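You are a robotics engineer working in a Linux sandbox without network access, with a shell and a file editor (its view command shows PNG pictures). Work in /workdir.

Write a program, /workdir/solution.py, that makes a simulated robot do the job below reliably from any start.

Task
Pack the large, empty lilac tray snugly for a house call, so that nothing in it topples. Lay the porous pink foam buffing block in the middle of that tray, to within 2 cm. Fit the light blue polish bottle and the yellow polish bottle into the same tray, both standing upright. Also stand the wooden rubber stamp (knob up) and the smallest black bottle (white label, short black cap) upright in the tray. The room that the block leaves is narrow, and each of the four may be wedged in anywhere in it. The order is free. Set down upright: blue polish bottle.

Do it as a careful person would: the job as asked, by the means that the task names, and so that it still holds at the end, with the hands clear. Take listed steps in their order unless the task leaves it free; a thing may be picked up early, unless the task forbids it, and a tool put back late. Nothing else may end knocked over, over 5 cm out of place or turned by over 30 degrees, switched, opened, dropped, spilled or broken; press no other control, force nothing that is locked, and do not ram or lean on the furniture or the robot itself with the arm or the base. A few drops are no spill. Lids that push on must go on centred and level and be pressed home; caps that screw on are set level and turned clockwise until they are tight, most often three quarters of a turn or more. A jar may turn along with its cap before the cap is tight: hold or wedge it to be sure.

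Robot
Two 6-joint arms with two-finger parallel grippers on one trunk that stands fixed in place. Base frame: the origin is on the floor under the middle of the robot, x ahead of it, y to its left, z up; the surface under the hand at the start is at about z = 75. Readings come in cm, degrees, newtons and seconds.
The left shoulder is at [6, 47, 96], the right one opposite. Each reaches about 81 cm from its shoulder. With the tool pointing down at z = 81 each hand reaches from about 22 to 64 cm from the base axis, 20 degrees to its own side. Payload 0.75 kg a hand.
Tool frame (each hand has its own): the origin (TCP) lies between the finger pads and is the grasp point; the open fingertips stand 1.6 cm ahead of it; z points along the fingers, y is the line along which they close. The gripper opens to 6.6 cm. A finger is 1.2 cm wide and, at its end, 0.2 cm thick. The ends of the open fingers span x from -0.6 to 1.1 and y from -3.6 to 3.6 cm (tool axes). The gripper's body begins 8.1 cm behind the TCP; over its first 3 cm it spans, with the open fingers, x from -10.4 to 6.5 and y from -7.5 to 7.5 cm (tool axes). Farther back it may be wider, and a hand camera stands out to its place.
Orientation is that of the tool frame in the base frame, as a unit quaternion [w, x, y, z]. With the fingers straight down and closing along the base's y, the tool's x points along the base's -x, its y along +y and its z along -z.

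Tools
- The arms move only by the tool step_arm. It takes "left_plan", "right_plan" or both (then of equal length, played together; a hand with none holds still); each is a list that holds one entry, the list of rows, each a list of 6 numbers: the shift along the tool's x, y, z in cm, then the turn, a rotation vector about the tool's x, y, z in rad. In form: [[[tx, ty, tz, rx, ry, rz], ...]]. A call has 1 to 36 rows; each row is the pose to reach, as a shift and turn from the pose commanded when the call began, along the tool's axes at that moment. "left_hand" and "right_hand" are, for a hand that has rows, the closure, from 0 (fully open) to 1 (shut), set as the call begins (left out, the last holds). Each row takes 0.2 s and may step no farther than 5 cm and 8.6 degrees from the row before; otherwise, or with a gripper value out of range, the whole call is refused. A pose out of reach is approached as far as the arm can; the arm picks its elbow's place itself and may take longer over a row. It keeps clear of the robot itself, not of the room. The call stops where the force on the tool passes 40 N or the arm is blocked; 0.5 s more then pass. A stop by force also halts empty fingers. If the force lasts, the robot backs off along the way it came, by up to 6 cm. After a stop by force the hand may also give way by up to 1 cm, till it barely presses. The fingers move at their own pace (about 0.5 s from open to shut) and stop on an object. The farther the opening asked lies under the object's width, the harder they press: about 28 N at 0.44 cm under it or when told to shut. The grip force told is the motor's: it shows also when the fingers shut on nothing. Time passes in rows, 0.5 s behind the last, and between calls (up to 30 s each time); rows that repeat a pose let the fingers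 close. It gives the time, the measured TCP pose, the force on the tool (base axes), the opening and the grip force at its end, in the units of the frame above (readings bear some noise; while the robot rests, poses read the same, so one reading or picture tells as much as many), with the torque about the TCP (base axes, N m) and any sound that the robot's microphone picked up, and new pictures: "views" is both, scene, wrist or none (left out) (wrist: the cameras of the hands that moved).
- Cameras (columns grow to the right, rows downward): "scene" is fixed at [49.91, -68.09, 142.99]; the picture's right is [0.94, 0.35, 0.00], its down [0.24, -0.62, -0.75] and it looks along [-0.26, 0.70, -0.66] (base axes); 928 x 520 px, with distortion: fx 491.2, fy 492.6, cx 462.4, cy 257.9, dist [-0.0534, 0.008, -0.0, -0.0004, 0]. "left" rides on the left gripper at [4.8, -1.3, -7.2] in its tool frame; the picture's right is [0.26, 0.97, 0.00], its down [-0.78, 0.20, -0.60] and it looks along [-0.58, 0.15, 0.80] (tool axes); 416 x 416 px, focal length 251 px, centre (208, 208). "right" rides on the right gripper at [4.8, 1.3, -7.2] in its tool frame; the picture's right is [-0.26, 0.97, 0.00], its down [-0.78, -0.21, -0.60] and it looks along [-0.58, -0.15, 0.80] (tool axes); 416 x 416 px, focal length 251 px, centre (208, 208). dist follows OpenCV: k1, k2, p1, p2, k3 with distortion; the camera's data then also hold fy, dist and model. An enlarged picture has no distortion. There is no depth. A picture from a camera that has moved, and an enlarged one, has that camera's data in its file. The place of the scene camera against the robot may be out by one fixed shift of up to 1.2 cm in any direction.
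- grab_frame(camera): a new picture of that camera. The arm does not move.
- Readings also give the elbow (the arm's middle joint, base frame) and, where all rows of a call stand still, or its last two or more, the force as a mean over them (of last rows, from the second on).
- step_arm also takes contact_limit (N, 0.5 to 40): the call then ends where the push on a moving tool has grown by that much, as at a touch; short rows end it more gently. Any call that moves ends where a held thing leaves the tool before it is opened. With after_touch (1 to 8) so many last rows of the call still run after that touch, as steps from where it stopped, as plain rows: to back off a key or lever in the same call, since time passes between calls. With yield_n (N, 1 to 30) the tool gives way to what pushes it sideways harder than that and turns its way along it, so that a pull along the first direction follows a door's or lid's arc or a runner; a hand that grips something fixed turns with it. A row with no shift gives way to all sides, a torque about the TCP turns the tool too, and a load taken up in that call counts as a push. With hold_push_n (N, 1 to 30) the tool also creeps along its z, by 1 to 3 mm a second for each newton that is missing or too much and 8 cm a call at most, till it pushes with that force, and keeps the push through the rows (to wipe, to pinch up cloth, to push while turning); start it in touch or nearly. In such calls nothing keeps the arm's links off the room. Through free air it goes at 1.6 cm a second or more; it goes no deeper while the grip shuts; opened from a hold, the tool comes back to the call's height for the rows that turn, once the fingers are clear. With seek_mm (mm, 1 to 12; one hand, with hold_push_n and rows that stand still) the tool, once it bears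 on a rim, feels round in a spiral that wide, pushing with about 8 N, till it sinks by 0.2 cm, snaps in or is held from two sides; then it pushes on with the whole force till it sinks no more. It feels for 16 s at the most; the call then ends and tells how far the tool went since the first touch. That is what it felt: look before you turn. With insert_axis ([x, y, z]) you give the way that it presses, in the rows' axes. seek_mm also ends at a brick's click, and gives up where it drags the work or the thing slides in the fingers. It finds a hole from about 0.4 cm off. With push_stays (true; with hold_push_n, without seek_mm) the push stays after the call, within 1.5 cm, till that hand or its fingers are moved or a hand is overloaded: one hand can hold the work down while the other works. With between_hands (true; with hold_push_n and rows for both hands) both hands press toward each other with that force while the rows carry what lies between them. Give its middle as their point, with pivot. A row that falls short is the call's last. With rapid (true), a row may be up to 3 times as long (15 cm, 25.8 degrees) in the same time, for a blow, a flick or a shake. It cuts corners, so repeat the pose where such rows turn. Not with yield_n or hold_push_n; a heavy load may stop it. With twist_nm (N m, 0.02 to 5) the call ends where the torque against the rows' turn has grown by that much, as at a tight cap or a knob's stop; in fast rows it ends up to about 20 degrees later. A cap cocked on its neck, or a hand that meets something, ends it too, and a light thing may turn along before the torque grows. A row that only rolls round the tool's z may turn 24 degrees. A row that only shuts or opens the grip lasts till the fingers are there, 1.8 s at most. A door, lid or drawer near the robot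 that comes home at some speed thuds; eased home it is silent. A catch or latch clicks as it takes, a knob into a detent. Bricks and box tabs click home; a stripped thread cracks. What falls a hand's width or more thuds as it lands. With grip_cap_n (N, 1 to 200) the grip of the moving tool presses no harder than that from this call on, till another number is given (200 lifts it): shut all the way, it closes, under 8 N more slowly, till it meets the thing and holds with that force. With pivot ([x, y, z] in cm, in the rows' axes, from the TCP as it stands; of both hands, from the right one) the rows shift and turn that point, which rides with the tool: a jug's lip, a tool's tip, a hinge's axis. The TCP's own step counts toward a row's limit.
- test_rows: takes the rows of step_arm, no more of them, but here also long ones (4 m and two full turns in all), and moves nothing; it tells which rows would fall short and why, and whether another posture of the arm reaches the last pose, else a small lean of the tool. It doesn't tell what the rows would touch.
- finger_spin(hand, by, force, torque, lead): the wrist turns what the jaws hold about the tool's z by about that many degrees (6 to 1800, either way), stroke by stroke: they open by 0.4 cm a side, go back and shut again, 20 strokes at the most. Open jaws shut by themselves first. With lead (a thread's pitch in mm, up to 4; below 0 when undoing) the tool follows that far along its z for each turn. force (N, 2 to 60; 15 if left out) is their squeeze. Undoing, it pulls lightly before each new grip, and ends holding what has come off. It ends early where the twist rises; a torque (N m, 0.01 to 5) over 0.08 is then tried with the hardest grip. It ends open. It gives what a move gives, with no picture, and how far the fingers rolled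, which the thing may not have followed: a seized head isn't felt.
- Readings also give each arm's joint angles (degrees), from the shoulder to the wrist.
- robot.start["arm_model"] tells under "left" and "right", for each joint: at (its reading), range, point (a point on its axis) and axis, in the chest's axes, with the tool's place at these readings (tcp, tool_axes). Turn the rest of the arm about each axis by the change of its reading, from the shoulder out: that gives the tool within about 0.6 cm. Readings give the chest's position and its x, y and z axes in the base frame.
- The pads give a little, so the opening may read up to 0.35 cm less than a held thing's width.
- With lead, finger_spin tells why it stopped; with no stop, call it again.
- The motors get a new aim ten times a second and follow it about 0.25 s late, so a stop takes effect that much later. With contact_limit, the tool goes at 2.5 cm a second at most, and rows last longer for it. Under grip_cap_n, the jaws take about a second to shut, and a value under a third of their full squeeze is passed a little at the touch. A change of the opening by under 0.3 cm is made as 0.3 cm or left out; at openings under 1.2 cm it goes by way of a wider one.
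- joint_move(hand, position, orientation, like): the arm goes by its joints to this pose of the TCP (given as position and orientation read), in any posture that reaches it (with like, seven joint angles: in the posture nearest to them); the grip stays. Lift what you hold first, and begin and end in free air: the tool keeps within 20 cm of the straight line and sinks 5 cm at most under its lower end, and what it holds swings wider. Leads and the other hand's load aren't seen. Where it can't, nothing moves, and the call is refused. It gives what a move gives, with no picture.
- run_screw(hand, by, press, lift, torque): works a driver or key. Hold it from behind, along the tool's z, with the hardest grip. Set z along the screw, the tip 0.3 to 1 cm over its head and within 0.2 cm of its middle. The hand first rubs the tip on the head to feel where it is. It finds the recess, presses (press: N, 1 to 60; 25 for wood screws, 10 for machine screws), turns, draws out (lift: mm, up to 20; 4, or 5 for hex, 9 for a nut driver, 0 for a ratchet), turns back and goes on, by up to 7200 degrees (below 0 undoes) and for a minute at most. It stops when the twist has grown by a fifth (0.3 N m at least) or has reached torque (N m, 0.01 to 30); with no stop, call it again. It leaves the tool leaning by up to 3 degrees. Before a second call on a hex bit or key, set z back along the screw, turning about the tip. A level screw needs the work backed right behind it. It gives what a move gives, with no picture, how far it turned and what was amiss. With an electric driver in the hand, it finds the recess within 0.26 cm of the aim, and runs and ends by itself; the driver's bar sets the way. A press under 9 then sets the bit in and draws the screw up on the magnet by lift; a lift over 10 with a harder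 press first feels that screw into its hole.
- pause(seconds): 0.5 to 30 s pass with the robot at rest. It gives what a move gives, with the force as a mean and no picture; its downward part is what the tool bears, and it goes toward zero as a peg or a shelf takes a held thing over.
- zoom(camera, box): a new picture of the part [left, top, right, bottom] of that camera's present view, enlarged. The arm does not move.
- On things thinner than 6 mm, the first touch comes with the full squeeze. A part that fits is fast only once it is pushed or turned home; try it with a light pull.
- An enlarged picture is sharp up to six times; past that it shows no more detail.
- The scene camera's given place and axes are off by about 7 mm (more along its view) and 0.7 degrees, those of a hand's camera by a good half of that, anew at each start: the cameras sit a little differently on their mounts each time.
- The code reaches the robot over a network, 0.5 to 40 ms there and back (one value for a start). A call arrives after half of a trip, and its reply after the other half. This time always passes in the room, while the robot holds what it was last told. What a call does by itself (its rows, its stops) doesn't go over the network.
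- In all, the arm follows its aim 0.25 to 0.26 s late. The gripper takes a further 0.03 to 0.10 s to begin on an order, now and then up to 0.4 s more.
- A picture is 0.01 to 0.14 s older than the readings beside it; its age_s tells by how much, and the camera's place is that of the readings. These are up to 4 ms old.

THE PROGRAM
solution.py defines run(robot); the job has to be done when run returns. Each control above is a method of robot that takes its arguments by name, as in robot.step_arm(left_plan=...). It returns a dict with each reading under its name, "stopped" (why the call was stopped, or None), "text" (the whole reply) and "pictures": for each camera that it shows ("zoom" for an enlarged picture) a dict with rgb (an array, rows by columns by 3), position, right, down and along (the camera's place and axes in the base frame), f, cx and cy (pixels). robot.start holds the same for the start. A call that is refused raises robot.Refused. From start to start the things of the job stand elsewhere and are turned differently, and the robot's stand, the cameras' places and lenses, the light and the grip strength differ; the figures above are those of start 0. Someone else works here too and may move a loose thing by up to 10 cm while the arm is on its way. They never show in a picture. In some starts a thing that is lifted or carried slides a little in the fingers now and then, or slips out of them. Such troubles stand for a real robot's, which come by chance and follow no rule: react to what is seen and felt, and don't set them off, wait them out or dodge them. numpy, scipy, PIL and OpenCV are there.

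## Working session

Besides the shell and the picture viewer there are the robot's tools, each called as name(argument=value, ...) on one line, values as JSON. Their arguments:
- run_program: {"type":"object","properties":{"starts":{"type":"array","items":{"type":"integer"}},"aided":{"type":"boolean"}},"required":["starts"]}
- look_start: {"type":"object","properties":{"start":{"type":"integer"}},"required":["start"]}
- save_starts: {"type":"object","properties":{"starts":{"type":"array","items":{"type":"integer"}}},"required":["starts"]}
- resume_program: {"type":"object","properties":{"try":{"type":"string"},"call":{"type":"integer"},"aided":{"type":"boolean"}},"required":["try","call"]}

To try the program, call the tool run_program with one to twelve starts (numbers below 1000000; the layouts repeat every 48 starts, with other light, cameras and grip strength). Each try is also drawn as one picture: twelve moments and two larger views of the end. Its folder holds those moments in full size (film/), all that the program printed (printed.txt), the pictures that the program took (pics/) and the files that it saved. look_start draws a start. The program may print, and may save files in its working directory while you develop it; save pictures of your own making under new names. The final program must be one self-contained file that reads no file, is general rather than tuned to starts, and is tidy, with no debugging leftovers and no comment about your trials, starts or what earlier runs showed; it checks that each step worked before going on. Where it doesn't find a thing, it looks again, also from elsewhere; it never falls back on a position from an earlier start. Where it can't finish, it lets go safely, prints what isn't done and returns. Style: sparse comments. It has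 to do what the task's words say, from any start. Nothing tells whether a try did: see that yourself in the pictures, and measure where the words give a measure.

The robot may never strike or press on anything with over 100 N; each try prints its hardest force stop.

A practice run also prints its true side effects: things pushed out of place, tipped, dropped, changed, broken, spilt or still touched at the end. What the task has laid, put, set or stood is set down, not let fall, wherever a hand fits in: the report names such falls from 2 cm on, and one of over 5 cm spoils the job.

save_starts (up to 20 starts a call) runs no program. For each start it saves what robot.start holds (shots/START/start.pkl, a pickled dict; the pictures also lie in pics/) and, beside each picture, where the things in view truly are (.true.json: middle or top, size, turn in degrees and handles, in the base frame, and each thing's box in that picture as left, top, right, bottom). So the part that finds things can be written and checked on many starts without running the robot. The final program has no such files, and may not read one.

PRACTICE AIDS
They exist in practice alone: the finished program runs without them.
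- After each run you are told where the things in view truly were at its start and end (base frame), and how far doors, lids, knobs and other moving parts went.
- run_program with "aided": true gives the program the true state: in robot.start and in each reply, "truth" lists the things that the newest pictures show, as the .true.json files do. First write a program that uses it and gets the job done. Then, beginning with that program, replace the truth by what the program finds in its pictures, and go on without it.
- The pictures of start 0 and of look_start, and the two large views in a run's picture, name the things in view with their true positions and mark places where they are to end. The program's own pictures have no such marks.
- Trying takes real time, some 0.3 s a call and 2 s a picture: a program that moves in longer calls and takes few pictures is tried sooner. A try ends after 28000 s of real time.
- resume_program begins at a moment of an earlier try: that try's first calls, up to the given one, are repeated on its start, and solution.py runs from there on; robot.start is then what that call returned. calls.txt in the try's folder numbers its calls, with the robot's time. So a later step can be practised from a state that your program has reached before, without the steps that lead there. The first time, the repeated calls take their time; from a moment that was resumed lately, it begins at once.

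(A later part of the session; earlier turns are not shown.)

```bash
cd /workdir; export OMP_NUM_THREADS=1; (python dev/plantest2.py $(seq 0 15) > /tmp/p2a.txt 2>&1 &); (python dev/plantest2.py $(seq 16 31) > /tmp/p2b.txt 2>&1 &) ; cat src/a_vision.py
```

```text
"""Pack the lilac tray: the block in the middle, three bottles and the stamp upright beside it.

Things are found by fitting their outlines to the pictures. Every grip and every set-down is
steered by the hand camera, which sees fingers, load and tray at once. Units: cm and rad.
"""
from contextlib import suppress
from copy import copy
from typing import NamedTuple

import cv2
import numpy as np
from numpy.linalg import inv, norm
from scipy.optimize import minimize
from scipy.spatial import ConvexHull
from scipy.spatial.transform import Rotation

TABLE = 75.0
BRINK = 18  # the front of the deck that the arms stand on
WORK_X, WORK_Y = (16, 52), (-50, 44)
FLOOR = 0.4
INNER = np.array([5.2, 4.2])
UP = np.array([0.0, 0.0, 1.0])


class Trouble(Exception):
    """A step did not work out."""


# ---------------------------------------------------------------- poses

def turn(vector):
    return cv2.Rodrigues(np.asarray(vector, float))[0]


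def turn_of(R):
    return Rotation.from_matrix(R).as_rotvec()


def frame(p=(0, 0, 0), R=np.eye(3)):
    T = np.eye(4)
    T[:3, :3], T[:3, 3] = R, p
    return T


def flat(x, y, z, yaw=0.0):
    return frame((x, y, z), turn(UP * yaw))


def apply(T, points):
    return np.asarray(points) @ T[:3, :3].T + T[:3, 3]


def about(pivot, R):
    return frame(pivot - R @ pivot, R)


def raised(T, height):
    return frame(UP * height) @ T


def yaw_of(T):
    return np.arctan2(T[1, 0], T[0, 0])


def lean_of(T):
    return np.arccos(np.clip(T[2, 2], -1, 1))


def wrap(angle, period=2 * np.pi):
    return (angle + period / 2) % period - period / 2


def righting(axis):
    """The shortest turn that points the axis up."""
    normal = np.cross(axis, UP)
    return turn(normal / (norm(normal) + 1e-12) * np.arctan2(norm(normal), axis[2]))


# ---------------------------------------------------------------- shapes

def lathe(profile):
    a = np.arange(32) * np.pi / 16
    return np.concatenate([np.c_[r * np.cos(a), r * np.sin(a), np.full(32, z)] for r, z in profile])


def slab(hx, hy, corner, levels):
    return np.array([[sx * (hx - corner + (corner - inset) * np.cos(a)),
                      sy * (hy - corner + (corner - inset) * np.sin(a)), z]
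                     for inset, z in levels for sx in (1, -1) for sy in (1, -1)
                     for a in np.linspace(0, np.pi / 2, 4)])


def box(xs, ys, zs):
    return np.array([[x, y, z] for x in xs for y in ys for z in zs], float)


class Shape:
    """Convex parts. `seen` tells how much each outline point counts as an edge.

    `light` weighs brightness against hue in an edge; None means that the edges are where pink ends.
    Above the height `rim`, a darker inside makes no edge of the first part: that is how a rim's inner edge looks.
    """

    def __init__(self, parts, seen=None, light=1.0, rim=np.inf):
        self.parts, self.seen, self.light, self.rim = parts, seen, light, rim
        self.points = np.concatenate(parts)
        self.planes = [np.unique(ConvexHull(p).equations.round(3), axis=0) for p in parts]

    def solids(self, T, margin=0.0):
        back = inv(T)
        return [planes @ back - [0, 0, 0, margin] for planes in self.planes]


def mirrored(parts, width):
    return [(np.array(p, float) + [0, width / 2, 0]) * [1, side, 1] for p in parts for side in (1, -1)]


def finger_tips(width):
    tip = np.r_[box((.75, -.24), (.01, .19), (1.6,)),
                [[1.4, .49, -3.5], [-2.02, .49, -3.5], [1.78, 2.42, -3.5], [-1.5, 2.42, -3.5]]]
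    return Shape(mirrored([tip], width), seen=lambda X: X[:, 2] > -2)


def fingers(width):
    blade = np.r_[box((.75, -.25), (0, .2), (1.6,)),
                  [[1.8, .7, -6.5], [-3.1, .7, -6.5], [2.4, 3.8, -6.5], [-2.2, 3.8, -6.5]]]
    return Shape(mirrored([blade, box((-2, 2.4), (.6, 4.8), (-5, -8))], width))


def block_face(width=2.52):
    """The block's pink top; it narrows in a grip."""
    return Shape([box((-4.5, 4.5), (-.44 * width, .44 * width), (2.49, 2.5))],
                 seen=lambda X: np.where(abs(X[:, 0]) > 4.49, 3, 1), light=None)


def side_on(shape):
    """The shape as seen from the side, where it looks a little slimmer and its ends best tell its distance."""
    low, high = shape.points[:, 2].min(), shape.points[:, 2].max()
    return Shape([part * [.975, .975, 1] for part in shape.parts],
                 seen=lambda X: np.where((X[:, 2] < low + .15) | (X[:, 2] > high - .25), 4, 1))


PALM = [box((-10.4, 6.5), (-7.5, 7.5), (-8.1, -11)), box((3, 7.6), (-3.6, 3.6), (-5.8, -10.5)),
        box((-3, 3), (-3, 3), (-11, -23))]
DECK = Shape([box((-40, BRINK), (-62, 62), (78, 84))])
TRAY = Shape([slab(5.5, 4.5, .6, [(.13, 0), (0, .4), (0, 1.76), (.04, 1.8)])], light=.3, rim=1.7)
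WALLS = Shape([box((5.2 * s, 5.5 * s), (-4.5, 4.5), (0, 1.8)) for s in (1, -1)]
              + [box((-5.5, 5.5), (4.2 * s, 4.5 * s), (0, 1.8)) for s in (1, -1)])
BLOCK = Shape([slab(4.5, 1.26, .1, [(.05, 0), (0, .1), (0, 2.35), (.1, 2.44)]),
               slab(4.48, 1.15, .05, [(0, 2.48), (0, 2.5)])],
              seen=lambda X: (abs(X[:, 2] - 2.35) > .12) * np.where(abs(X[:, 0]) > 4.35, 3, 1), light=.5)
POLISH = Shape([lathe([(1.14, 0), (1.49, .25), (1.51, 2.6), (1.42, 3.1), (1.14, 3.5), (.8, 3.75)]),
                lathe([(.905, 3.82), (.775, 7.1), (.7, 7.2)])])
PRIMER = Shape([lathe([(.86, 0), (.99, .2), (.975, 3.3), (.9, 3.7), (.6, 3.95)]),
                lathe([(.79, 4.05), (.695, 6.7), (.63, 6.8)])], seen=lambda X: abs(X[:, 2] - 4) > .1)
STAMP = Shape([slab(1.14, 1.14, .25, [(.1, .36), (0, .48), (0, 1.49), (.1, 1.61)]),
               lathe([(.7, 1.61), (.54, 3.2)]),
               lathe([(.54, 3.2), (1, 4.6), (1.17, 5.2), (1.15, 5.7), (1.1, 6.1), (.81, 6.4), (.3, 6.6)])],
              seen=lambda X: abs(X[:, 2] - 3.2) > .05)
# Wood on wood gives a faint outline, so from near by the top of the base and the foot of the neck count too.
STAMP_FROM_ABOVE = Shape([slab(1.14, 1.14, .25, [(.1, .36), (0, .48), (0, 1.49)]),
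                          slab(1.14, 1.14, .25, [(.03, 1.55), (.1, 1.61)]),
                          lathe([(.7, 1.65), (.54, 3.2)]), STAMP.parts[2]], seen=STAMP.seen)


class Thing:
    """Footprint: a rectangle of these half sizes, grown by the radius. The origin is the middle of the foot.

    Colour: log red/green, log blue/green and log green of the coloured parts, each less the table's, and their spreads.
    """

    def __init__(self, name, shape, colour, spread, coloured=(0,), half=(0, 0), radius=0.0, period=None,
                 grip=0.0, width=0.0, force=0.0):
        self.name, self.shape, self.coloured = name, shape, coloured
        self.colour, self.spread = np.float32(colour), np.float32(spread)
        self.half, self.radius, self.period = np.array(half, float), radius, period
        self.grip, self.width, self.force = grip, width, force
        self.from_above = {BLOCK: block_face(), STAMP: STAMP_FROM_ABOVE}.get(shape, shape)
        self.from_side = shape if shape is BLOCK else side_on(shape)
        self.good = {STAMP: .68, BLOCK: .85, TRAY: .85}.get(shape, .78)
        self.height, self.thickness = shape.points[:, 2].max(), max(radius, half[1])
        self.pose = self.stood = None
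        self.attempts, self.missed_at, self.may_lie = 0, [], False

    @property
    def toppled(self):
        return lean_of(self.pose) > .3

    @property
    def closeup(self):
        return self.from_side if self.toppled else self.from_above


def make_things():
    polish = dict(radius=1.5, grip=5.9, width=1.8, force=18)
    return (Thing("tray", TRAY, (-.1, .38, .05), (.07, .12, .6), half=(5.5, 4.5), period=np.pi),
            Thing("buffing block", BLOCK, (.16, .37, .05), (.09, .12, .45), half=(4.5, 1.25), period=np.pi,
                  coloured=(1,), grip=2.4, width=2.5, force=7),
            Thing("blue bottle", POLISH, (-.39, .43, .05), (.14, .16, .45), **polish),
            Thing("yellow bottle", POLISH, (-.09, -.34, .2), (.09, .14, .45), **polish),
            Thing("stamp", STAMP, (0, -.08, 0), (.07, .1, .6), coloured=(0, 2), half=(1.18, 1.18),
                  period=np.pi / 2, grip=5.2, width=2.3, force=15),
            Thing("black bottle", PRIMER, (-.08, .13, -1.3), (.15, .18, .35), coloured=(1,), radius=1.0,
                  grip=5.9, width=1.6, force=18))


# ---------------------------------------------------------------- pictures

def camera_pose(picture):
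    axes = np.array([picture["right"], picture["down"], picture["along"]], float).T
    return frame(picture["position"], Rotation.from_matrix(axes).as_matrix())


class View:
    """A pinhole picture with the camera's pose."""

    def __init__(self, picture, pose=None):
        self.rgb, self.f = np.ascontiguousarray(picture["rgb"]), picture["f"]
        self.centre = np.array([picture["cx"], picture["cy"]]) - .5
        self.size = np.array(self.rgb.shape[1::-1])
        self.pose = camera_pose(picture) if pose is None else pose
        if "dist" in picture:
            K = np.array([[self.f, 0, self.centre[0]], [0, self.f, self.centre[1]], [0, 0, 1]])
            lens = K.copy()
            lens[1, 1] = picture.get("fy", self.f)
            self.rgb = cv2.undistort(self.rgb, lens, np.array(picture["dist"], float), None, K)
        self.soft = cv2.GaussianBlur(self.rgb.astype(np.float32), (0, 0), .7)
        self.lab = cv2.cvtColor(self.soft / 255, cv2.COLOR_RGB2Lab)
        self._slopes, self._tint = {}, None

    def channels(self, light):
        if light is None:
            return self.lab[..., 1:2] / (self.lab[..., :1] + 20) * np.float32([50, 0, 0])
        return self.lab * np.float32([light, 1, 1])

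    def depth(self, points):
        return np.maximum((points - self.pose[:3, 3]) @ self.pose[:3, 2], .3)

    def pixels(self, points):
        across = (points - self.pose[:3, 3]) @ self.pose[:3, :2]
        return across / self.depth(points)[..., None] * self.f + self.centre

    def contains(self, uv):
        return ((uv > 3) & (uv < self.size - 4)).all(-1)

    def rays(self, uv):
        return (uv - self.centre) / self.f @ self.pose[:3, :2].T + self.pose[:3, 2]

    def on_level(self, uv, z):
        rays = self.rays(uv)
        return self.pose[:3, 3] + rays * (z - self.pose[2, 3]) / np.minimum(rays[..., 2:], -.05)

    def covered(self, solids):
        """The pixels that show one of the solids or lie next to one."""
        uv = np.dstack(np.meshgrid(*(np.arange(1.5, side, 4) for side in self.size)))
        mask = hidden(self.pose[:3, 3] + 150 * self.rays(uv.reshape(-1, 2)), self.pose[:3, 3], solids)
        mask = cv2.resize(mask.reshape(uv.shape[:2]).astype(np.float32), self.rgb.shape[1::-1])
        return cv2.dilate(mask, np.ones((7, 7)))

    def slopes(self, light):
        """Edge strength across each of eight directions, from 0 to 1."""
        if light not in self._slopes:
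            lab = cv2.GaussianBlur(self.channels(light), (0, 0), 1.0)
            gx, gy = cv2.Sobel(lab, -1, 1, 0) / 8, cv2.Sobel(lab, -1, 0, 1) / 8
            g = np.array([norm(gx * np.cos(a) + gy * np.sin(a), axis=2) for a in np.arange(8) * np.pi / 8], np.float32)
            self._slopes[light] = g / (g + 1.5)
        return self._slopes[light]

    def tint(self):
        """Colours measured against the table's, which takes out the light and the camera's cast."""
        if self._tint is None:
            r, g, b = np.log(self.soft + 8).transpose(2, 0, 1)
            tint = np.dstack([r - g, b - g, g])
            uv = self.pixels(grid(WORK_X, WORK_Y, .7, TABLE))
            seen = lookup(tint, uv[self.contains(uv)])
            wood = seen[(seen[:, 0] > .08) & (seen[:, 1] < -.08)]
            self._tint = tint - np.median(wood if len(wood) > 20 else tint.reshape(-1, 3), 0)
        return self._tint

    def likeness(self, colour, spread):
        return np.exp(-.5 * (((self.tint() - colour) / spread) ** 2).sum(2) / 1.5)


def grid(xs, ys, step, z):
    return box(np.arange(xs[0], xs[1] + .01, step), np.arange(ys[0], ys[1] + .01, step), (z,))


def lookup(image, uv):
    uv = np.clip(uv.round().astype(int), 0, np.array(image.shape[1::-1]) - 1)
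    return image[uv[..., 1], uv[..., 0]]


def hidden(points, eye, solids):
    """Which points have one of the convex solids between them and the eye."""
    out = np.zeros(len(points), bool)
    for planes in solids:
        start, rate = points @ planes[:, :3].T + planes[:, 3], (eye - points) @ planes[:, :3].T
        t = -start / np.where(abs(rate) < 1e-9, 1e-9, rate)
        out |= np.where(rate <= -1e-9, t, 0).max(1, initial=0) < np.where(rate > -1e-9, t, 1).min(1, initial=1)
    return out


def outline(view, shape, T, solids=(), gap=3.0):
    """The visible outline: points in the shape's frame, outward picture normals, and their parts."""
    own, found = shape.solids(T, .02), []
    for k, part in enumerate(shape.parts):
        world = apply(T, part)
        uv, z = view.pixels(world), view.depth(world)
        i = cv2.convexHull(uv.astype(np.float32), returnPoints=False)[:, 0]
        j = np.roll(i, -1)
        edge = uv[j] - uv[i]
        length = norm(edge, axis=1) + 1e-9
        ends = np.r_[0, np.cumsum(length)]
        along = np.arange(gap / 2, min(ends[-1], 5000), gap)
        m = np.searchsorted(ends, along) - 1
        a = (along - ends[m]) / length[m]
        a = a * z[i[m]] / (a * z[i[m]] + (1 - a) * z[j[m]])
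        X = part[i[m]] + a[:, None] * (part[j[m]] - part[i[m]])
        rows = np.c_[X, edge[m, ::-1] / length[m, None] * [1, -1], np.full(len(m), k)]
        rows = rows.repeat(view.contains(view.pixels(apply(T, X))) * (shape.seen(X) if shape.seen else 1), axis=0)
        found.append(rows[~hidden(apply(T, rows[:, :3]), view.pose[:3, 3], [*own[:k], *own[k + 1:], *solids])])
    rows = np.concatenate(found)
    return rows[:, :3], rows[:, 3:5], rows[:, 5]


def edges(view, uv, normals, reach, light, lit):
    """Offset and strength of the likeliest edge along each normal."""
    t = np.arange(-reach - 1.5, reach + 1.6, .5)
    lines = uv[:, None] + t[None, :, None] * normals[:, None]
    side, image = normals[:, None, ::-1] * [1, -1], view.channels(light)
    profile = sum(cv2.remap(image, (lines + k * side).astype(np.float32), None, cv2.INTER_LINEAR,
                            borderMode=cv2.BORDER_REPLICATE) for k in (-1, 0, 1)) / 3
    fall, t = profile[:, :-4] - profile[:, 4:], t[2:-2]
    fall[lit, :, 0] = np.maximum(fall[lit, :, 0], 0)
    g = np.maximum(fall[..., 0] - .7, 0) if light is None else norm(fall, axis=2)
    peak = (g[:, 1:-1] >= g[:, :-2]) & (g[:, 1:-1] > g[:, 2:])
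    k = (peak * np.sqrt(g[:, 1:-1]) * np.exp(-.5 * (t[1:-1] / reach) ** 2)).argmax(1) + 1
    a, b, c = (g[np.arange(len(k)), k + d] for d in (-1, 0, 1))
    return t[k] + .25 * (a - c) / np.minimum(a - 2 * b + c, -1e-6) * peak.any(1), b * peak.any(1)


class Fit(NamedTuple):
    pose: np.ndarray
    match: float  # the share of the outline that lies on an edge
    doubt: float  # how unsure the lean still is


def refine(view, shape, T, guess, sigma, pivot, solids, reaches):
    """Pull the outline onto the edges. Sigma: how far the guess may shift, and turn about the pivot."""
    weight, anchor = np.asarray(sigma, float) ** -2, apply(inv(guess), pivot)
    for reach in reaches:
        X, normals, part = outline(view, shape, T, solids)
        if len(X) < 10:
            return Fit(T, 0, np.inf)
        P, centre = apply(T, X), apply(T, anchor)
        uv = view.pixels(P)
        offset, strength = edges(view, uv, normals, reach, shape.light, (part == 0) & (X[:, 2] > shape.rim))
        pull = (normals @ view.pose[:3, :2].T * view.f
                - ((uv - view.centre) * normals).sum(1)[:, None] * view.pose[:3, 2]) / view.depth(P)[:, None]
        J = np.c_[pull, np.cross(P - centre, pull)]
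        moved, step = np.r_[centre - pivot, turn_of(T[:3, :3] @ guess[:3, :3].T)], np.zeros(6)
        for _ in range(4):
            w = strength / (strength + 4) / (1 + ((offset - J @ step) / (.3 * reach)) ** 2) ** 2
            variance = inv(J.T @ (J * w[:, None]) + np.diag(weight))
            step = variance @ (J.T @ (w * offset) - moved * weight)
        T = frame(step[:3]) @ about(centre, turn(step[3:])) @ T
    match = np.exp(-.5 * ((offset - J @ step) / .8) ** 2) * np.clip((strength - 1) / 3, 0, 1)
    return Fit(T, match.mean(), np.sqrt(variance[[3, 4], [3, 4]].max()))


def edge_scores(view, slopes, uv, normals, radius):
    """How well the outline lies on edges, for each shift in the picture within the radius."""
    steps = np.arange(-radius, radius + 1, max(1.5, radius / 25))
    shifts = np.stack(np.meshgrid(steps, steps), -1).reshape(-1, 1, 2)
    bins = (np.arctan2(normals[:, 1], normals[:, 0]) / np.pi * 8).round().astype(int) % 8
    at = np.clip((uv + shifts).round().astype(int), 0, view.size - 1)
    return shifts, (slopes[bins, at[..., 1], at[..., 0]] * view.contains(at)).mean(1)


def fit(view, shape, guess, sigma, solids=(), pivot=None, tries=10, enough=.85):
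    """Refine from several beginnings and give the best fit.

    Most lie around the guess. Some lie nearer than the best so far, as an outline may catch on an inner edge.
    """
    sigma, pivot = np.asarray(sigma, float), guess[:3, 3] if pivot is None else pivot
    rng, best, best_score = np.random.default_rng(0), Fit(guess, 0, np.inf), -np.inf
    full = len(outline(view, shape, guess, solids)[0])
    for k in range(tries if full >= 10 else 0):
        d = rng.normal(size=6) * sigma * [.5, .5, 1, .7, .7, 1] * (k > 1)
        T = frame(d[:3]) @ about(pivot, turn(d[3:])) @ guess
        X, normals, _ = outline(view, shape, T, solids, gap=5)
        if k % 4 == 3:
            T = frame(rng.uniform(.04, .08) * (view.pose - best.pose)[:3, 3]) @ best.pose
        elif k and len(X) > 5:
            P = apply(T, X)
            scale, slopes = view.depth(P).mean() / view.f, view.slopes(shape.light)
            shifts, scores = edge_scores(view, slopes, view.pixels(P), normals, 2.5 * sigma[0] / scale)
            T = frame(view.pose[:3, :2] @ shifts[scores.argmax(), 0] * scale) @ T
        reaches = (14, 10, 7, 5, 4, 3, 2, 2) if k % 3 == 2 or shape.light is None else (6, 5, 4, 3, 2, 2)
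        T, match, doubt = refine(view, shape, T, guess, sigma, pivot, solids, reaches)
        moved = np.r_[apply(T @ inv(guess), pivot) - pivot, turn_of(T[:3, :3] @ guess[:3, :3].T)] / sigma
        score = match * min(1, len(outline(view, shape, T, solids)[0]) / (.7 * full)) - .003 * moved @ moved
        if score > best_score:
            best, best_score = Fit(T, match, doubt), score
        if best_score > enough:
            break
    return best


def colour_points(view, thing, T, solids=()):
    """For each coloured part that shows, picture points just inside and just outside it."""
    X, normals, part = outline(view, thing.shape, T, solids, gap=4)
    uv, inset = view.pixels(apply(T, X)), normals * .45 * view.f / view.depth(T[:3, 3])
    return [((uv - inset)[part == k], (uv + inset)[part == k]) for k in thing.coloured if (part == k).sum() > 3]


def colour_match(view, thing, T, solids=()):
    """How much the outline has the thing's colour inside and, unless that is the table's too, not outside."""
    like = view.likeness(thing.colour, thing.spread)
    return max(0, min((lookup(like, inside).mean() - lookup(like, outside).mean() * (thing.shape is not STAMP)
                       for inside, outside in colour_points(view, thing, T, solids)), default=0))


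def attitudes(thing, lying):
    """Ways the thing can rest on a level surface at the origin."""
    if lying:
        rest = frame(UP * thing.thickness, turn([0, np.pi / 2, 0])) @ frame(-UP * thing.height / 2)
        return [flat(0, 0, 0, a) @ rest for a in np.arange(24) * np.pi / 12]
    count = 1 if thing.period is None else 4 if thing.period < 2 else 18
    return [flat(0, 0, 0, k * (thing.period or 0) / count) for k in range(count)]


def proposals(view, thing, places, lying, clear, tile=5.0):
    """Poses near the places at which edges and colours suggest the thing, the likeliest first."""
    like = view.likeness(thing.colour, thing.spread) * clear
    slopes = view.slopes(thing.shape.light)
    slopes = (slopes - .7 * np.roll(slopes, 4, axis=0)) * clear
    found = []
    for place in places:
        middle = place + UP * (1 if lying else thing.height / 2)
        centre, scale = view.pixels(middle), view.f / view.depth(middle)
        near = lookup(like, centre + grid((-5, 5), (-5, 5), .5, 0)[:, :2] * scale)
        if not view.contains(centre) or (near > .3).sum() < 3:
            continue
        for attitude in attitudes(thing, lying):
            T = frame(place) @ attitude
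            X, normals, _ = outline(view, thing.shape, T, gap=max(2, scale / 2.5))
            points = colour_points(view, thing, T)
            if len(X) < 10 or not points:
                continue
            inside, outside = np.concatenate(points, axis=1)
            shifts, scores = edge_scores(view, slopes, view.pixels(apply(T, X)), normals, .65 * tile * scale)
            scores += .5 * lookup(like, inside[::2] + shifts).mean(1)
            scores -= .5 * lookup(like, outside[::2] + shifts).mean(1) * (thing.shape is not STAMP)
            moves = view.on_level(centre + shifts[:, 0], middle[2]) - middle
            scores -= abs(moves).max(1) > .7 * tile
            found.append((scores.max(), frame(moves[scores.argmax()]) @ T))
    return [T for _, T in sorted(found, key=lambda option: -option[0])]


def detect(view, thing, places, lying=False, solids=(), unlikely=(), slack=.01):
    """Search the tiles around the places for the thing; gives its pose and a score."""
    clear = 1 - .5 * view.covered([planes for planes in solids if planes is not DECK.planes[0]])

    def rated(T, tries):
        T, match, _ = fit(view, thing.shape, T, [1, 1, 15 * slack, slack, slack, .25], solids, None, tries)
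        shown = lookup(clear, view.pixels(apply(T, outline(view, thing.shape, T, solids)[0])))
        share = view.contains(view.pixels(apply(T, thing.shape.points))).mean() * len(shown)
        share /= max(25, len(outline(view, thing.shape, T)[0]))
        return T, (match * min(1, share / .6) * min(1, colour_match(view, thing, T, solids) / .3)
                   * shown.sum() / max(1, len(shown)) * .8 ** sum(norm(T[:2, 3] - p[:2]) < 2.2 for p in unlikely))

    def spread_out(poses, alike, count):
        chosen = []
        for T in poses:
            if len(chosen) < count and sum(norm((T - other)[:3, 3]) < 3 for other in chosen) < alike:
                chosen.append(T)
        return chosen

    poses = spread_out(proposals(view, thing, places, lying, clear), 3, 24)
    found = sorted((rated(T, 1) for T in poses), key=lambda option: -option[1])
    if found and found[0][1] < thing.good:
        found += [rated(T, 6) for T in spread_out([T for T, _ in found], 1, 4) + spread_out(poses, 1, 3)]
    return max(found, key=lambda option: option[1], default=(None, 0.0))
```

```bash
cd /workdir; cat src/b_arm.py
```

```text
# ---------------------------------------------------------------- arms

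JOINTS = [0, 1, 3, 4, 5, 6]
OPEN = 6.6
DOUBT = .06
FRICTION = np.radians([.12, 1.13, .47, .15, .22, .2])


def pointing(heading, tilt=0.0):
    """The tool pointing down, then tilted toward the heading; its camera trails."""
    return turn(UP * heading) @ turn([0, np.pi - tilt, 0])


def twist(T):
    return np.r_[T[:3, 3], turn_of(T[:3, :3])]


def apart(A, B):
    return norm(twist(inv(A) @ B) * [1, 1, 1, 30, 30, 30])


class Arm:
    """Moves to true tool poses: allows for joint friction and for the error of the readings."""

    def __init__(self, robot, side):
        self.robot, self.side = robot, side
        model = robot.start["arm_model"][side]
        chest = frame(robot.start["chest position"], np.array(robot.start["chest axes"]).T)
        self.zero, self.limits = np.radians(model["at"])[JOINTS], np.radians(model["range"])[JOINTS].T
        self.points = apply(chest, model["point"])[JOINTS]
        self.axes = np.array([chest[:3, :3] @ model["axis"][j] / norm(model["axis"][j]) for j in JOINTS])
        self.home = chest @ frame(model["tcp"], Rotation.from_matrix(np.transpose(model["tool_axes"])).as_matrix())
        self.shoulder, self.wrist = self.points[1], apply(inv(self.home), self.points[4])
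        self.upper, self.fore = norm(self.points[[1, 4]] - self.points[2], axis=1)
        self.rest = frame(self.shoulder * [1, .85, 1] + [22, 0, 8], pointing(0))
        self.skew, self.shift, self.doubt = np.eye(3), np.zeros(3), DOUBT
        self.friction, self.sag = FRICTION, np.zeros(6)
        self.load = self.held = None
        self.read(robot.start)
        self.aim = self.q
        self.mount = inv(self.pose) @ camera_pose(robot.start["pictures"][side])

    def forward(self, q):
        """Tool pose as read, and its Jacobian."""
        T, axes, points = np.eye(4), [], []
        for axis, point, angle in zip(self.axes, self.points, q - self.zero):
            axes.append(T[:3, :3] @ axis)
            points.append(apply(T, point))
            T = T @ about(point, turn(axis * angle))
        T = T @ self.home
        return T, np.r_[np.cross(axes, T[:3, 3] - points).T, np.transpose(axes)]

    def true(self, q):
        T = self.forward(q)[0]
        return frame(T[:3, 3] + self.shift, self.skew @ T[:3, :3])

    def as_read(self, T):
        return frame(T[:3, 3] - self.shift, self.skew.T @ T[:3, :3])

    @property
    def pose(self):
        return self.true(self.q)

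    def correct(self, T):
        """Take it that the tool is truly at T."""
        read = self.forward(self.q)[0]
        self.skew, self.shift = T[:3, :3] @ read[:3, :3].T, T[:3, 3] - read[:3, 3]
        if self.load:
            self.load.pose = T @ self.held

    def bearing(self, T):
        """Distance and direction of the wrist from the shoulder, and the tool's heading against that."""
        out = apply(T, self.wrist) - self.shoulder
        direction = np.arctan2(out[1], out[0])
        return norm(out), direction, wrap(np.arctan2(-T[0, 1], T[1, 1]) - direction)

    def solve(self, T, q=None):
        """Joint angles for a tool pose, or None."""
        T = self.as_read(T)
        if q is None:
            swing, roll = np.subtract(self.bearing(T)[1:], self.bearing(self.home)[1:])
            q = self.zero + self.axes[:, 2] * [swing, 0, 0, 0, 0, roll]
        for _ in range(25):
            F, J = self.forward(q)
            error = np.r_[T[:3, 3] - F[:3, 3], turn_of(T[:3, :3] @ F[:3, :3].T)]
            if abs(error).max() < 1e-3:
                return q if (q > self.limits[0] + .03).all() and (q < self.limits[1] - .03).all() else None
            step = np.linalg.lstsq(J, error, rcond=None)[0]
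            q = q + step / max(1, abs(step).max() / .4)
        return None

    def bend(self, T):
        """The angle between the forearm and the tool."""
        out = apply(T, self.wrist) - self.shoulder
        reach, level = norm(out), np.cross(UP, out)
        dip = np.arccos(min(1, (self.fore ** 2 + reach ** 2 - self.upper ** 2) / (2 * self.fore * reach)))
        return np.arccos(np.clip(T[:3, 2] @ turn(level / norm(level) * dip) @ out / reach, -1, 1))

    def strain(self, T):
        """A cost for working near the ends of the arm's range, or with the wrist too straight to turn every way."""
        T = self.as_read(T)
        reach, _, roll = self.bearing(T)
        return ((max(0, reach - 51) / 3.5) ** 2 + 100 * max(0, reach - 58.3) + .1 * roll ** 2
                + 30 * max(0, abs(roll) - 2.6) + 50 * max(0, .45 - self.bend(T)) ** 2)

    def read(self, reply):
        q = np.radians(reply[self.side + "_joint angles"])[JOINTS]
        T, J = self.forward(q)
        rounding = reply[self.side + "_position"] - T[:3, 3]
        self.q = q + J[:3].T @ np.linalg.solve(J[:3] @ J[:3].T + 300 * np.eye(3), rounding)
        self.width = reply[self.side + "_width"]

    def step(self, rows, **options):
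        """Play the rows; gives False if one of them fell short."""
        try:
            reply = self.robot.step_arm(**{self.side + "_plan": [np.array(rows).tolist()]}, **options)
        except self.robot.Refused as refusal:
            raise Trouble(f"a move of the {self.side} arm was refused: {refusal}")
        self.read(reply)
        if self.load:
            self.load.pose = self.pose @ self.held
        if reply["stopped"]:
            self.aim = self.q
            raise Trouble(f"the {self.side} arm was stopped: {reply['stopped']}")
        return "out of reach" not in reply["text"]

    def between(self, a, b):
        """Joint aims after a up to b, none more than a row from the one before."""
        jump = twist(inv(self.forward(a)[0]) @ self.forward(b)[0])
        if norm(jump[:3]) < 4.7 and norm(jump[3:]) < .14:
            return [b]
        return self.between(a, (a + b) / 2) + self.between((a + b) / 2, b)

    def move(self, T, pace=2.0, touching=False):
        """Go in a straight line, aiming each joint past its goal by what friction will hold back."""
        begin, q, lag = self.pose, self.q, self.aim - self.sag - self.q
        goal = self.solve(T, q) if apart(begin, T) < 15 else None
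        goal = self.solve(T) if goal is None else goal
        if goal is None:
            raise Trouble(f"the {self.side} arm cannot reach {T[:3, 3].round()}")
        travel, before = goal - q, lag
        self.doubt = min(DOUBT, self.doubt + .04 * abs(travel).max() ** 2)
        count = int(max(norm(T[:3, 3] - begin[:3, 3]) / pace, abs(travel).max() / .08)) + 2
        aims = [self.aim]
        for u in (1 - np.cos(np.pi * np.arange(1, count + 1) / count)) / 2:
            blend = self.q + u * travel
            ahead = self.solve(frame(begin[:3, 3] + u * (T - begin)[:3, 3], self.true(blend)[:3, :3]), blend)
            ahead = blend if ahead is None or abs(ahead - blend).max() > .5 else ahead
            rate = (ahead - q) * count if count > 2 else travel
            way = np.sign(rate) * (abs(rate) > .001)
            q, lag = ahead, np.where(way, way * self.friction, lag)
            aims += self.between(aims[-1], q + lag + self.sag)
        for k in range(1, len(aims), 30):
            back, part = inv(self.forward(self.aim)[0]), aims[k:k + 30]
            reached = self.step([twist(back @ self.forward(a)[0]) for a in part + part[-1:]])
            self.aim = part[-1]
            if not reached and apart(self.true(self.aim), self.true(self.q + self.sag)) > 2.5:
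                self.aim = self.q + self.sag
                raise Trouble(f"the {self.side} arm does not get to {T[:3, 3].round()}")
        if not touching:
            miss, short = (goal - self.q) * abs(way), abs(travel).max() < .25
            turned_back = short * (way * before < -.5 * self.friction) * (abs(travel) > .012)
            self.friction = np.clip(self.friction + .15 * way * miss * turned_back, .6 * FRICTION, 1.6 * FRICTION)
            self.sag = np.clip(self.sag + miss * (.6 if short else 1), -.06, .06)

    def jaws(self, width, force=15):
        self.step(np.zeros((7 if width == 0 else 3, 6)), grip_cap_n=force,
                  **{self.side + "_hand": float(np.clip(1 - width / OPEN, 0, 1))})

    def view(self):
        return View(self.robot.grab_frame(camera=self.side)["pictures"][self.side], self.pose @ self.mount)

    def calibrate(self):
        """Find how the camera sits against the fingers, from two openings."""
        for width, spread in ((OPEN, .4), (3.0, .2)):
            self.jaws(width)
            view = self.view()
            view.pose = self.mount
            T, match, _ = fit(view, finger_tips(self.width), np.eye(4), [spread] * 3 + [.005] * 3, tries=30, enough=.9)
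            if match > .6:
                self.mount = inv(T) @ self.mount
        self.jaws(OPEN)

    def sees(self, T, points, solids):
        """Which points the camera would see with the tool at T."""
        camera = T @ self.mount
        local = apply(inv(camera), points)
        return (abs(local[:, :2]).max(1) < .8 * local[:, 2]) & ~hidden(points, camera[:3, 3], solids)

    def solids(self):
        return fingers(self.width).solids(self.pose, .05)
```

```bash
cd /workdir; sed -n 1,400p src/c_job.py
```

```text
# ---------------------------------------------------------------- room in the tray

# Places (x, y, yaw) in the tray for the block, two polish bottles, the stamp and the black bottle.
LAYOUT = np.array([[.21, -.83, -.151], [.03, 2.34, 0], [3.34, 1.84, 0], [-3.03, 2.64, 0], [-3.84, -2.84, 0]])
SIGNS = np.array([[1, 1], [1, -1], [-1, -1], [-1, 1]])


def spin(yaw):
    return np.array([[np.cos(yaw), -np.sin(yaw)], [np.sin(yaw), np.cos(yaw)]])


def on_floor(place):
    return flat(place[0], place[1], FLOOR, place[2])


def corners(thing, place):
    return place[:2] + (SIGNS * thing.half) @ spin(place[2]).T


def distances(points, thing, place):
    out = abs((points - place[:2]) @ spin(place[2])) - thing.half
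    return norm(np.maximum(out, 0), axis=1) + np.minimum(out.max(1), 0) - thing.radius


def gaps(free, fixed):
    """The gaps from each free thing to the walls and to every other thing."""
    found, others = [], dict(fixed)
    for a, here in free.items():
        found += list((INNER - abs(corners(a, here))).min(0) - a.radius)
        found += [min(distances(corners(a, here), b, there).min() - a.radius,
                      distances(corners(b, there), a, here).min() - b.radius) for b, there in others.items()]
        others[a] = here
    return np.array(found)


def arrange(free, fixed):
    """Shift the places that are still free so that the narrowest gap is as wide as can be."""
    first = np.array(list(free.values()))

    def tightness(x):
        places = dict(zip(free, first + x.reshape(-1, 3) * [1, 1, .25]))
        astray = sum(max(0, norm(p[:2]) - 1.1) ** 2 for thing, p in places.items() if thing.half[0] > 3)
        return .05 * np.logaddexp.reduce(-gaps(places, fixed) / .05) + .01 * x @ x + astray

    x = minimize(tightness, np.zeros(first.size), method="L-BFGS-B", options=dict(maxiter=30)).x
    return dict(zip(free, first + x.reshape(-1, 3) * [1, 1, .25]))


# ---------------------------------------------------------------- the job

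CARRY = 10.2
HOVER = TABLE + 12.5
ATTEMPTS = 8
SURE = .7
SWEEP = grid((26, 42), (-40, 32), 16, TABLE)[[0, 1, 2, 3, 4, 9, 8, 7, 6, 5]]
RIMS = np.r_[box(np.linspace(-5, 5, 11), (-4.5, 4.5), (1.8,)), box((-5.5, 5.5), np.linspace(-4, 4, 11), (1.8,))]
# Heights of the load's foot on the way into the tray, each with the error that is allowed there.
DESCENT = ((CARRY - FLOOR, .45), (4.5, .22), (3, .17), (1.8, .17), (.5, .25))
# By how much a fit may fall short, by how much another has to be better, and the drops, swings and tries for that.
SLIPS = ((.06, .04, [(0, 0, 20)]), (.06, .06, box((.8, 1.5, 2.2, 2.8), (0,), (6,))),
         (.17, .12, box((0, 1.6), (-1.4, -1.05, -.7, -.35, .35, .7, 1.05, 1.4), (5,))))


def hover(T):
    return raised(T, max(6.5, HOVER - T[2, 3]))


def backed(arm, T):
    """The tool drawn up and back, so that its camera still sees the same place, but not over the deck."""
    back = np.clip((T[:3, 0] * 2.5 - T[:3, 2] * 1.1 * (hover(T) - T)[2, 3]) * [1, 1, 0], -6, 6)
    back[0] = max(back[0], min(0, BRINK - (T @ arm.mount)[0, 3]))
    poses = [frame(back * share) @ hover(T) for share in (1, .6, .3, 0)]
    return next((P for P in poses if arm.strain(P) < 9 and arm.solve(P) is not None), poses[-1])


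def turns(thing, T):
    """The turns about its own axis that leave the thing the same; if it is toppled, the one with its y level."""
    angles = np.arange(0, 6.28, thing.period or np.pi / 12)
    if lean_of(T) > .3:
        angles = [np.arctan2(-T[2, 1], -T[2, 0])]
    return [flat(0, 0, 0, a) for a in angles]


def grasps(thing):
    """Tool poses in the thing's frame, each with a cost. A slim thing that is toppled may be taken by its foot too."""
    if thing.toppled:
        ways = [(thing.grip, tilt) for tilt in (56, 63, 72, 90, 110, 125)]
        ways += [(1.1, tilt) for tilt in (72, 90, 108, 125) if 2 * thing.thickness < thing.width + .6]
        return [(frame((min(-.3, thing.thickness - 1.9), 0, grip), pointing(0, np.radians(tilt)) @ turn(UP * roll)),
                 roll / 2) for grip, tilt in ways for roll in (0, np.pi)]
    headings = np.arange(6) * np.pi / 12 if thing.shape is STAMP else [0]
    return [(frame(UP * thing.grip, pointing(heading, tilt)) @ frame((-.2, 0, 0)), 4 * tilt ** 2)
            for tilt in np.radians([0, 12, 22, 32]) for heading in headings]


def surface(thing, T):
    """Points all over a thing."""
    if thing.shape is TRAY:
        return apply(T, RIMS)
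    return apply(T, np.concatenate([np.r_[p[::3], (p[::3] + p[::-3]) / 2] for p in thing.shape.parts]))


def clearance(hand, T, points, furniture):
    """About how far the hand at T stays from the points and the table, and its body from the furniture."""
    def distance(shape, points):
        return min((points @ planes[:, :3].T + planes[:, 3]).max(1).min() for planes in shape.planes)

    body = apply(T, hand.points[hand.points[:, 2] < 0])
    return min(distance(hand, apply(inv(T), points)), distance(furniture, body),
               apply(T, hand.points)[:, 2].min() - TABLE + .7, body[:, 2].min() - TABLE)


class Job:
    def __init__(self, robot):
        self.robot = robot
        self.tray, *self.items = make_things()
        self.block = self.items[0]
        self.arms = [Arm(robot, side) for side in ("left", "right")]
        self.overview = View(robot.start["pictures"]["scene"])
        self.slots, self.packed = {}, {}
        self.ground = self.furniture = None

    def others(self, thing):
        return {other: other.pose for other in (self.tray, *self.items)
                if other is not thing and other.pose is not None}

    def in_tray(self, place):
        return self.tray.pose @ on_floor(place)

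    def place_of(self, T):
        T = inv(self.tray.pose) @ T
        return np.array([T[0, 3], T[1, 3], yaw_of(T)])

    def over_tray(self, T):
        return self.tray.pose is not None and (abs(self.place_of(T)[:2]) < INNER).all()

    def set_pose(self, thing, T):
        thing.pose = T
        for other, place in self.packed.items():
            other.pose = self.in_tray(place)

    # ---- seeing

    def in_the_way(self, thing, arm=None):
        """The solids that may hide the thing; for the tray, not what is in it."""
        solids = DECK.planes + (arm.solids() if arm else [])
        for other, T in self.others(thing).items():
            if thing is not self.tray or arm and other is arm.load or not self.over_tray(T):
                solids += (WALLS if other is self.tray else other.shape).solids(T, .08)
        return solids

    def shows(self, arm, view, thing, points=35):
        return len(outline(view, thing.shape, thing.pose, self.in_the_way(thing, arm))[0]) >= points

    def fit_filled(self, view, sigma, solids, pivot, tries):
        """Fit the tray as one with what is packed, which hides its rim but shows its lean; then by the rim alone."""
        places = {thing: on_floor(place) for thing, place in self.packed.items()}
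        parts = [apply(P, part) for thing, P in places.items() for part in thing.from_above.parts]
        whole = Shape(TRAY.parts + parts, light=.5, rim=TRAY.rim)
        T, _, doubt = fit(view, whole, self.tray.pose, sigma, solids, pivot, tries, .78)
        solids = sum((thing.shape.solids(T @ P, .08) for thing, P in places.items()), solids)
        rim = refine(view, TRAY, T, T, [.15, .15, .07, .003, .003, .02], pivot, solids, (8, 6, 4, 3, 2, 2))
        return rim._replace(doubt=doubt)

    def sight(self, arm, view, thing, spread):
        """Fit a resting thing near its known place. It also shows the hand's height and, if it stands, its lean."""
        known, tcp, solids = thing.pose, arm.pose[:3, 3], self.in_the_way(thing, arm)
        pivot = apply(known, UP * thing.height / 2) if thing.toppled else np.r_[known[:2, 3], tcp[2]]

        def attempt(guess, shift, lean):
            yaw = min(.25, .15 * shift) if thing.period else .005
            height, yaw = (1, .15) if thing.toppled else (min(shift, .7), yaw)
            sigma, tries = [shift, shift, height, lean, lean, yaw], int(6 + 10 * shift)
            if thing is self.tray and self.packed:
                return self.fit_filled(view, sigma, solids, pivot, tries)
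            return fit(view, thing.closeup, guess, sigma, solids, pivot, tries, thing.good + .08)

        found = attempt(known, spread, DOUBT if thing.toppled else arm.doubt)
        if found.match < thing.good:
            wider = attempt(known, spread + .6, 1.3 * DOUBT)
            found = wider if wider.match > found.match + .1 else found
        if thing.toppled and spread >= 1 and thing is not self.block:
            end_for_end = attempt(about(pivot, turn(UP * np.pi)) @ known, spread, DOUBT)
            found = end_for_end if end_for_end.match > found.match + .03 else found
        T, match, doubt = found
        if match < thing.good - .2 or spread >= 1 and colour_match(view, thing, T, solids) < .06:
            arm.doubt = DOUBT
            return False
        fix = np.eye(4)
        if not thing.toppled:
            fix = about(tcp, righting(T[:3, 2]))
            fix[2, 3] += TABLE + FLOOR * (thing is not self.tray and self.over_tray(T)) - (fix @ T)[2, 3]
            if match > thing.good:
                arm.doubt = min(DOUBT, 1.3 * doubt)
        elif abs(T[2, 2]) < .25 and not self.over_tray(T):
            fix, arm.doubt = about(tcp, arm.skew.T), DOUBT
            fix[2, 3] += TABLE + thing.thickness - apply(fix @ T, UP * thing.height / 2)[2]
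        arm.correct(fix @ arm.pose)
        view.pose = fix @ view.pose
        self.set_pose(thing, fix @ T)
        return True

    def search(self, view, thing, around=None, arm=None):
        """Search a picture for the thing, standing or else lying; gives its pose and a score."""
        places = grid(WORK_X, WORK_Y, 5, TABLE)
        if around is not None:
            places = grid((-10, 10), (-10, 10), 5, TABLE) + around * [1, 1, 0]
        taken = [T[:3, 3] for other, T in self.others(thing).items() if self.tray not in (other, thing)]
        unlikely, solids = 2 * taken + thing.missed_at, self.in_the_way(thing, arm)
        slack = max(.02, arm.doubt) if arm else .01
        T, score = detect(view, thing, places, False, solids, unlikely, slack)
        found = [(T if T is None else flat(T[0, 3], T[1, 3], TABLE, yaw_of(T)), score)]
        if score < SURE and thing.height > 3 and thing.may_lie:
            found.append(detect(view, thing, places, True, solids, unlikely, slack))
        return max(found, key=lambda option: option[1])

    def spot(self, arm, view, thing, around, enough=.6):
        """Find a thing anywhere around a place in a hand's picture."""
        T, score = self.search(view, thing, around, arm)
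        if score > enough:
            self.set_pose(thing, T)
        return score > enough and self.sight(arm, view, thing, 1.0)

    def seek(self, arm, view, thing):
        """Find a thing at its known place in a hand's picture, or else around it."""
        return self.sight(arm, view, thing, 1.3) or self.spot(arm, view, thing, thing.pose[:3, 3])

    def lookout(self, point, distance, swing=0.0):
        """Take a hand's picture of a point on the table; gives the arm and the view."""
        options = []
        for arm in self.arms:
            heading = arm.bearing(frame(point, pointing(0)))[1] + swing
            for tilt in (0, .2, .4, .6):
                T = frame([*point[:2], TABLE], pointing(heading, tilt)) @ frame((2, 0, -distance))
                if arm.solve(T) is not None and arm.sees(T, np.array([point - [2, 0, 0]]), DECK.planes)[0]:
                    options.append((arm.strain(T) + 3 * tilt ** 2, arm, T))
        if not options:
            return None, None
        _, arm, T = min(options, key=lambda option: option[0])
        self.park(self.other(arm))
        arm.move(T, 3)
        return arm, arm.view()

    def vantage(self, arm, T):
        """A pose beside T, turned the same way, from which the camera sees the most of the tray past the load."""
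        rims, jaws, options = apply(self.tray.pose, RIMS * [1.15, 1.15, 1]), fingers(arm.width), []
        for shift in grid((-14, 14), (-14, 14), 2, 0):
            P = frame(shift) @ T
            if P[0, 3] >= min(T[0, 3], BRINK + 6):
                solids = jaws.solids(P, .3) + arm.load.shape.solids(P @ arm.held, .3) + DECK.planes
                options.append((norm(shift) / 60 + arm.strain(P) / 40 - arm.sees(P, rims, solids).mean(), P))
        return next((P for _, P in sorted(options, key=lambda option: option[0]) if arm.solve(P) is not None), T)

    def guesses(self, thing):
        """Where to look for a thing, and from which side: its last place, the scene camera's hint, then everywhere."""
        last = [] if thing.pose is None else [thing.pose[:3, 3]]
        yield from ((point, 0) for point in last)
        for arm in self.arms:
            self.park(arm)
        picture = self.robot.grab_frame(camera="scene")["pictures"]["scene"]
        T, score = self.search(View(picture, self.overview.pose), thing)
        if score > .35 and all(norm(T[:3, 3] - point) > 3 for point in last):
            yield T[:3, 3], 0
        yield from ((point, swing) for point in last for swing in (1.4, -1.4))
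        yield from ((point, 0) for point in SWEEP)

    def find(self, thing):
        for enough in (.6, .5):
            for point, swing in self.guesses(thing):
                arm, view = self.lookout(point, 21, swing)
                if view and self.spot(arm, view, thing, point, enough):
                    return
            thing.may_lie = True
            thing.missed_at.clear()
        thing.attempts += ATTEMPTS // 2
        raise Trouble(f"the {thing.name} is not to be seen")

    def sight_load(self, arm, view):
        """Measure how the load sits in the fingers; if not as before, try it slid down, and then swung."""
        thing, tool = arm.load, arm.pose
        if arm.width < .5 * thing.width:
            raise Trouble(f"the {thing.name} is not in the fingers")
        shape = block_face(arm.width + .08) if thing is self.block else thing.from_above
        shape = thing.from_side if abs(arm.held[2, 2]) < .7 else shape
        own = copy(view)
        own.pose = arm.mount
        solids = [planes @ tool for planes in self.in_the_way(thing, arm)]
        sigma = np.array([.12, .08, .3, .012, .04, .04 if thing.period else .003])

        def slipped(drop, swing, tries):
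            guess = frame(R=turn([0, swing, 0])) @ frame(-drop * tool[2, :3]) @ arm.held
            return fit(own, shape, guess, sigma * [3, 2, 2, 2, 4, 3], solids, np.zeros(3), int(tries))

        found = fit(own, shape, arm.held, sigma, solids, np.zeros(3), 4, thing.good)
        for short, margin, slips in SLIPS:
            if found.match < thing.good - short:
                other = max((slipped(*slip) for slip in slips), key=lambda option: option.match)
                found = other if other.match > found.match + margin else found
        seen = found.match > thing.good - .2
        if seen:
            arm.held = found.pose
        thing.pose = tool @ arm.held
        return seen

    def sight_packed(self, arm, view, spread=.15):
        """Measure where the packed things stand; gives those that are seen to stand on the tray's floor."""
        seen = set()
        for thing in [thing for thing in self.packed if self.shows(arm, view, thing)]:
            sigma = [spread, spread, .02, .003, .003, .3 * spread if thing.period else .003]
            solids = self.in_the_way(thing, arm)
            T, match, _ = fit(view, thing.closeup, thing.pose, sigma, solids, None, int(25 * spread), thing.good)
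            if match > min(.55, thing.good - .16):
                change, trust = self.place_of(T) - self.packed[thing], .6 if spread < .2 else .9
                self.packed[thing] = self.packed[thing] + trust * np.r_[change[:2], wrap(change[2])]
                thing.pose = self.in_tray(self.packed[thing])
                seen.add(thing)
        return seen

    def look_at_tray(self, swing=0.0):
        for _ in range(3):
            if self.tray.pose is not None:
                arm, view = self.lookout(self.tray.pose[:3, 3], 15.5, swing)
                if view and self.seek(arm, view, self.tray):
                    return arm, view
                swing = 0
            self.find(self.tray)
        raise Trouble("the tray is not to be seen from above")

    def inspect(self):
        """Look into the tray from several sides; what is not seen well placed there has to be packed again."""
        unseen = set(self.packed)
        for swing in (0, 1.2, -1.2, 2.2):
            arm, view = self.look_at_tray(swing)
            unseen -= self.sight_packed(arm, view, .3 if swing == 0 else .6)
            if not unseen:
                break
        for thing, place in list(self.packed.items()):
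            if thing in unseen or gaps({thing: place}, {}).min() < -.4 or thing is self.block and norm(place[:2]) > 1.8:
                del self.packed[thing]

    # ---- planning

    def obstacles(self, others):
        brink = box([BRINK], np.arange(*WORK_Y), [DECK.points[:, 2].max()])
        return (np.concatenate([brink] + [surface(other, T) for other, T in others.items()]),
                sum((other.shape.solids(T, .3) for other, T in others.items() if other.height > 3), DECK.planes))

    def opening(self, thing):
        return thing.width + (1.2 if self.over_tray(thing.pose) else 2.2)

    def best_turn(self, arm, thing, T, grasp, opening, obstacles):
        """The cheapest of the equal ways to hold the thing at T: its cost and the turn."""
        points, solids = obstacles
        jaws, found = fingers(opening), []
        hand = Shape(jaws.parts + PALM)
        length = [4, 0, 0] if thing is self.block else UP * .3 * thing.height
        middle = apply(T, UP * thing.height / 2 + np.outer(np.linspace(-1, 1, 5), length))
        rims = apply(self.tray.pose, RIMS)
        for same in turns(thing, T):
            tool = T @ same @ grasp
            cost = max(arm.strain(tool), arm.strain(raised(tool, CARRY)))
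            if cost > 60:
                continue
            room = clearance(hand, tool, points, self.furniture)
            cost += 3 * max(0, 1 - room) ** 2 + 50 * max(0, .35 - room)
            cost += 3 * (1 - arm.sees(tool, middle, solids).mean())
            if self.over_tray(T):
                seen = arm.sees(tool, rims, solids + jaws.solids(tool)).reshape(2, -1).sum(1)
                seen_early = arm.sees(raised(tool, CARRY), rims, solids).sum()
                cost += 2 * np.exp(-seen / 2.5).sum() + 3 * np.exp(-seen_early / 2.5)
            found.append((cost, same))
        for cost, same in sorted(found, key=lambda f: f[0]):
            if all(arm.solve(raised(T @ same @ grasp, height)) is not None for height in (0, CARRY)):
                return cost, same
        return np.inf, None

    def transfer(self, thing, here, there, others, ways=None):
        """The cheapest way to take a thing from one pose to another: cost, arm, grasp and the turns at both ends."""
        obstacles, best = self.obstacles(others), (np.inf, None, None, None, None)
        upright = copy(thing)
        upright.pose = there if here is None else here
        for arm, grasp, cost in ways or [(arm, *grasp) for grasp in grasps(upright) for arm in self.arms]:
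            ends = []
            for T, opening in ((there, thing.width + .9), (here, self.opening(upright))):
                skip = T is None or cost > best[0]
                extra, same = (0, None) if skip else self.best_turn(arm, thing, T, grasp, opening, obstacles)
                cost, ends = cost + extra, [same, *ends]
            if cost < best[0]:
                best = (cost, arm, grasp, *ends)
        return best

    def survey(self):
        """The table is taken to be clear between the job's things, and cluttered well beyond them."""
        places = np.r_[[T[:3, 3] for T in self.others(None).values()],
                       apply(self.tray.pose, box((-3, 3), (-2, 2), (0,)))]
        self.ground = ConvexHull(places[:, :2]).equations
        self.furniture = Shape(DECK.parts + [box((places[:, 0].max() + beyond, 99), (-99, 99), (0, TABLE + height))
                                             for beyond, height in ((8, 4.5), (11, 10))])
```

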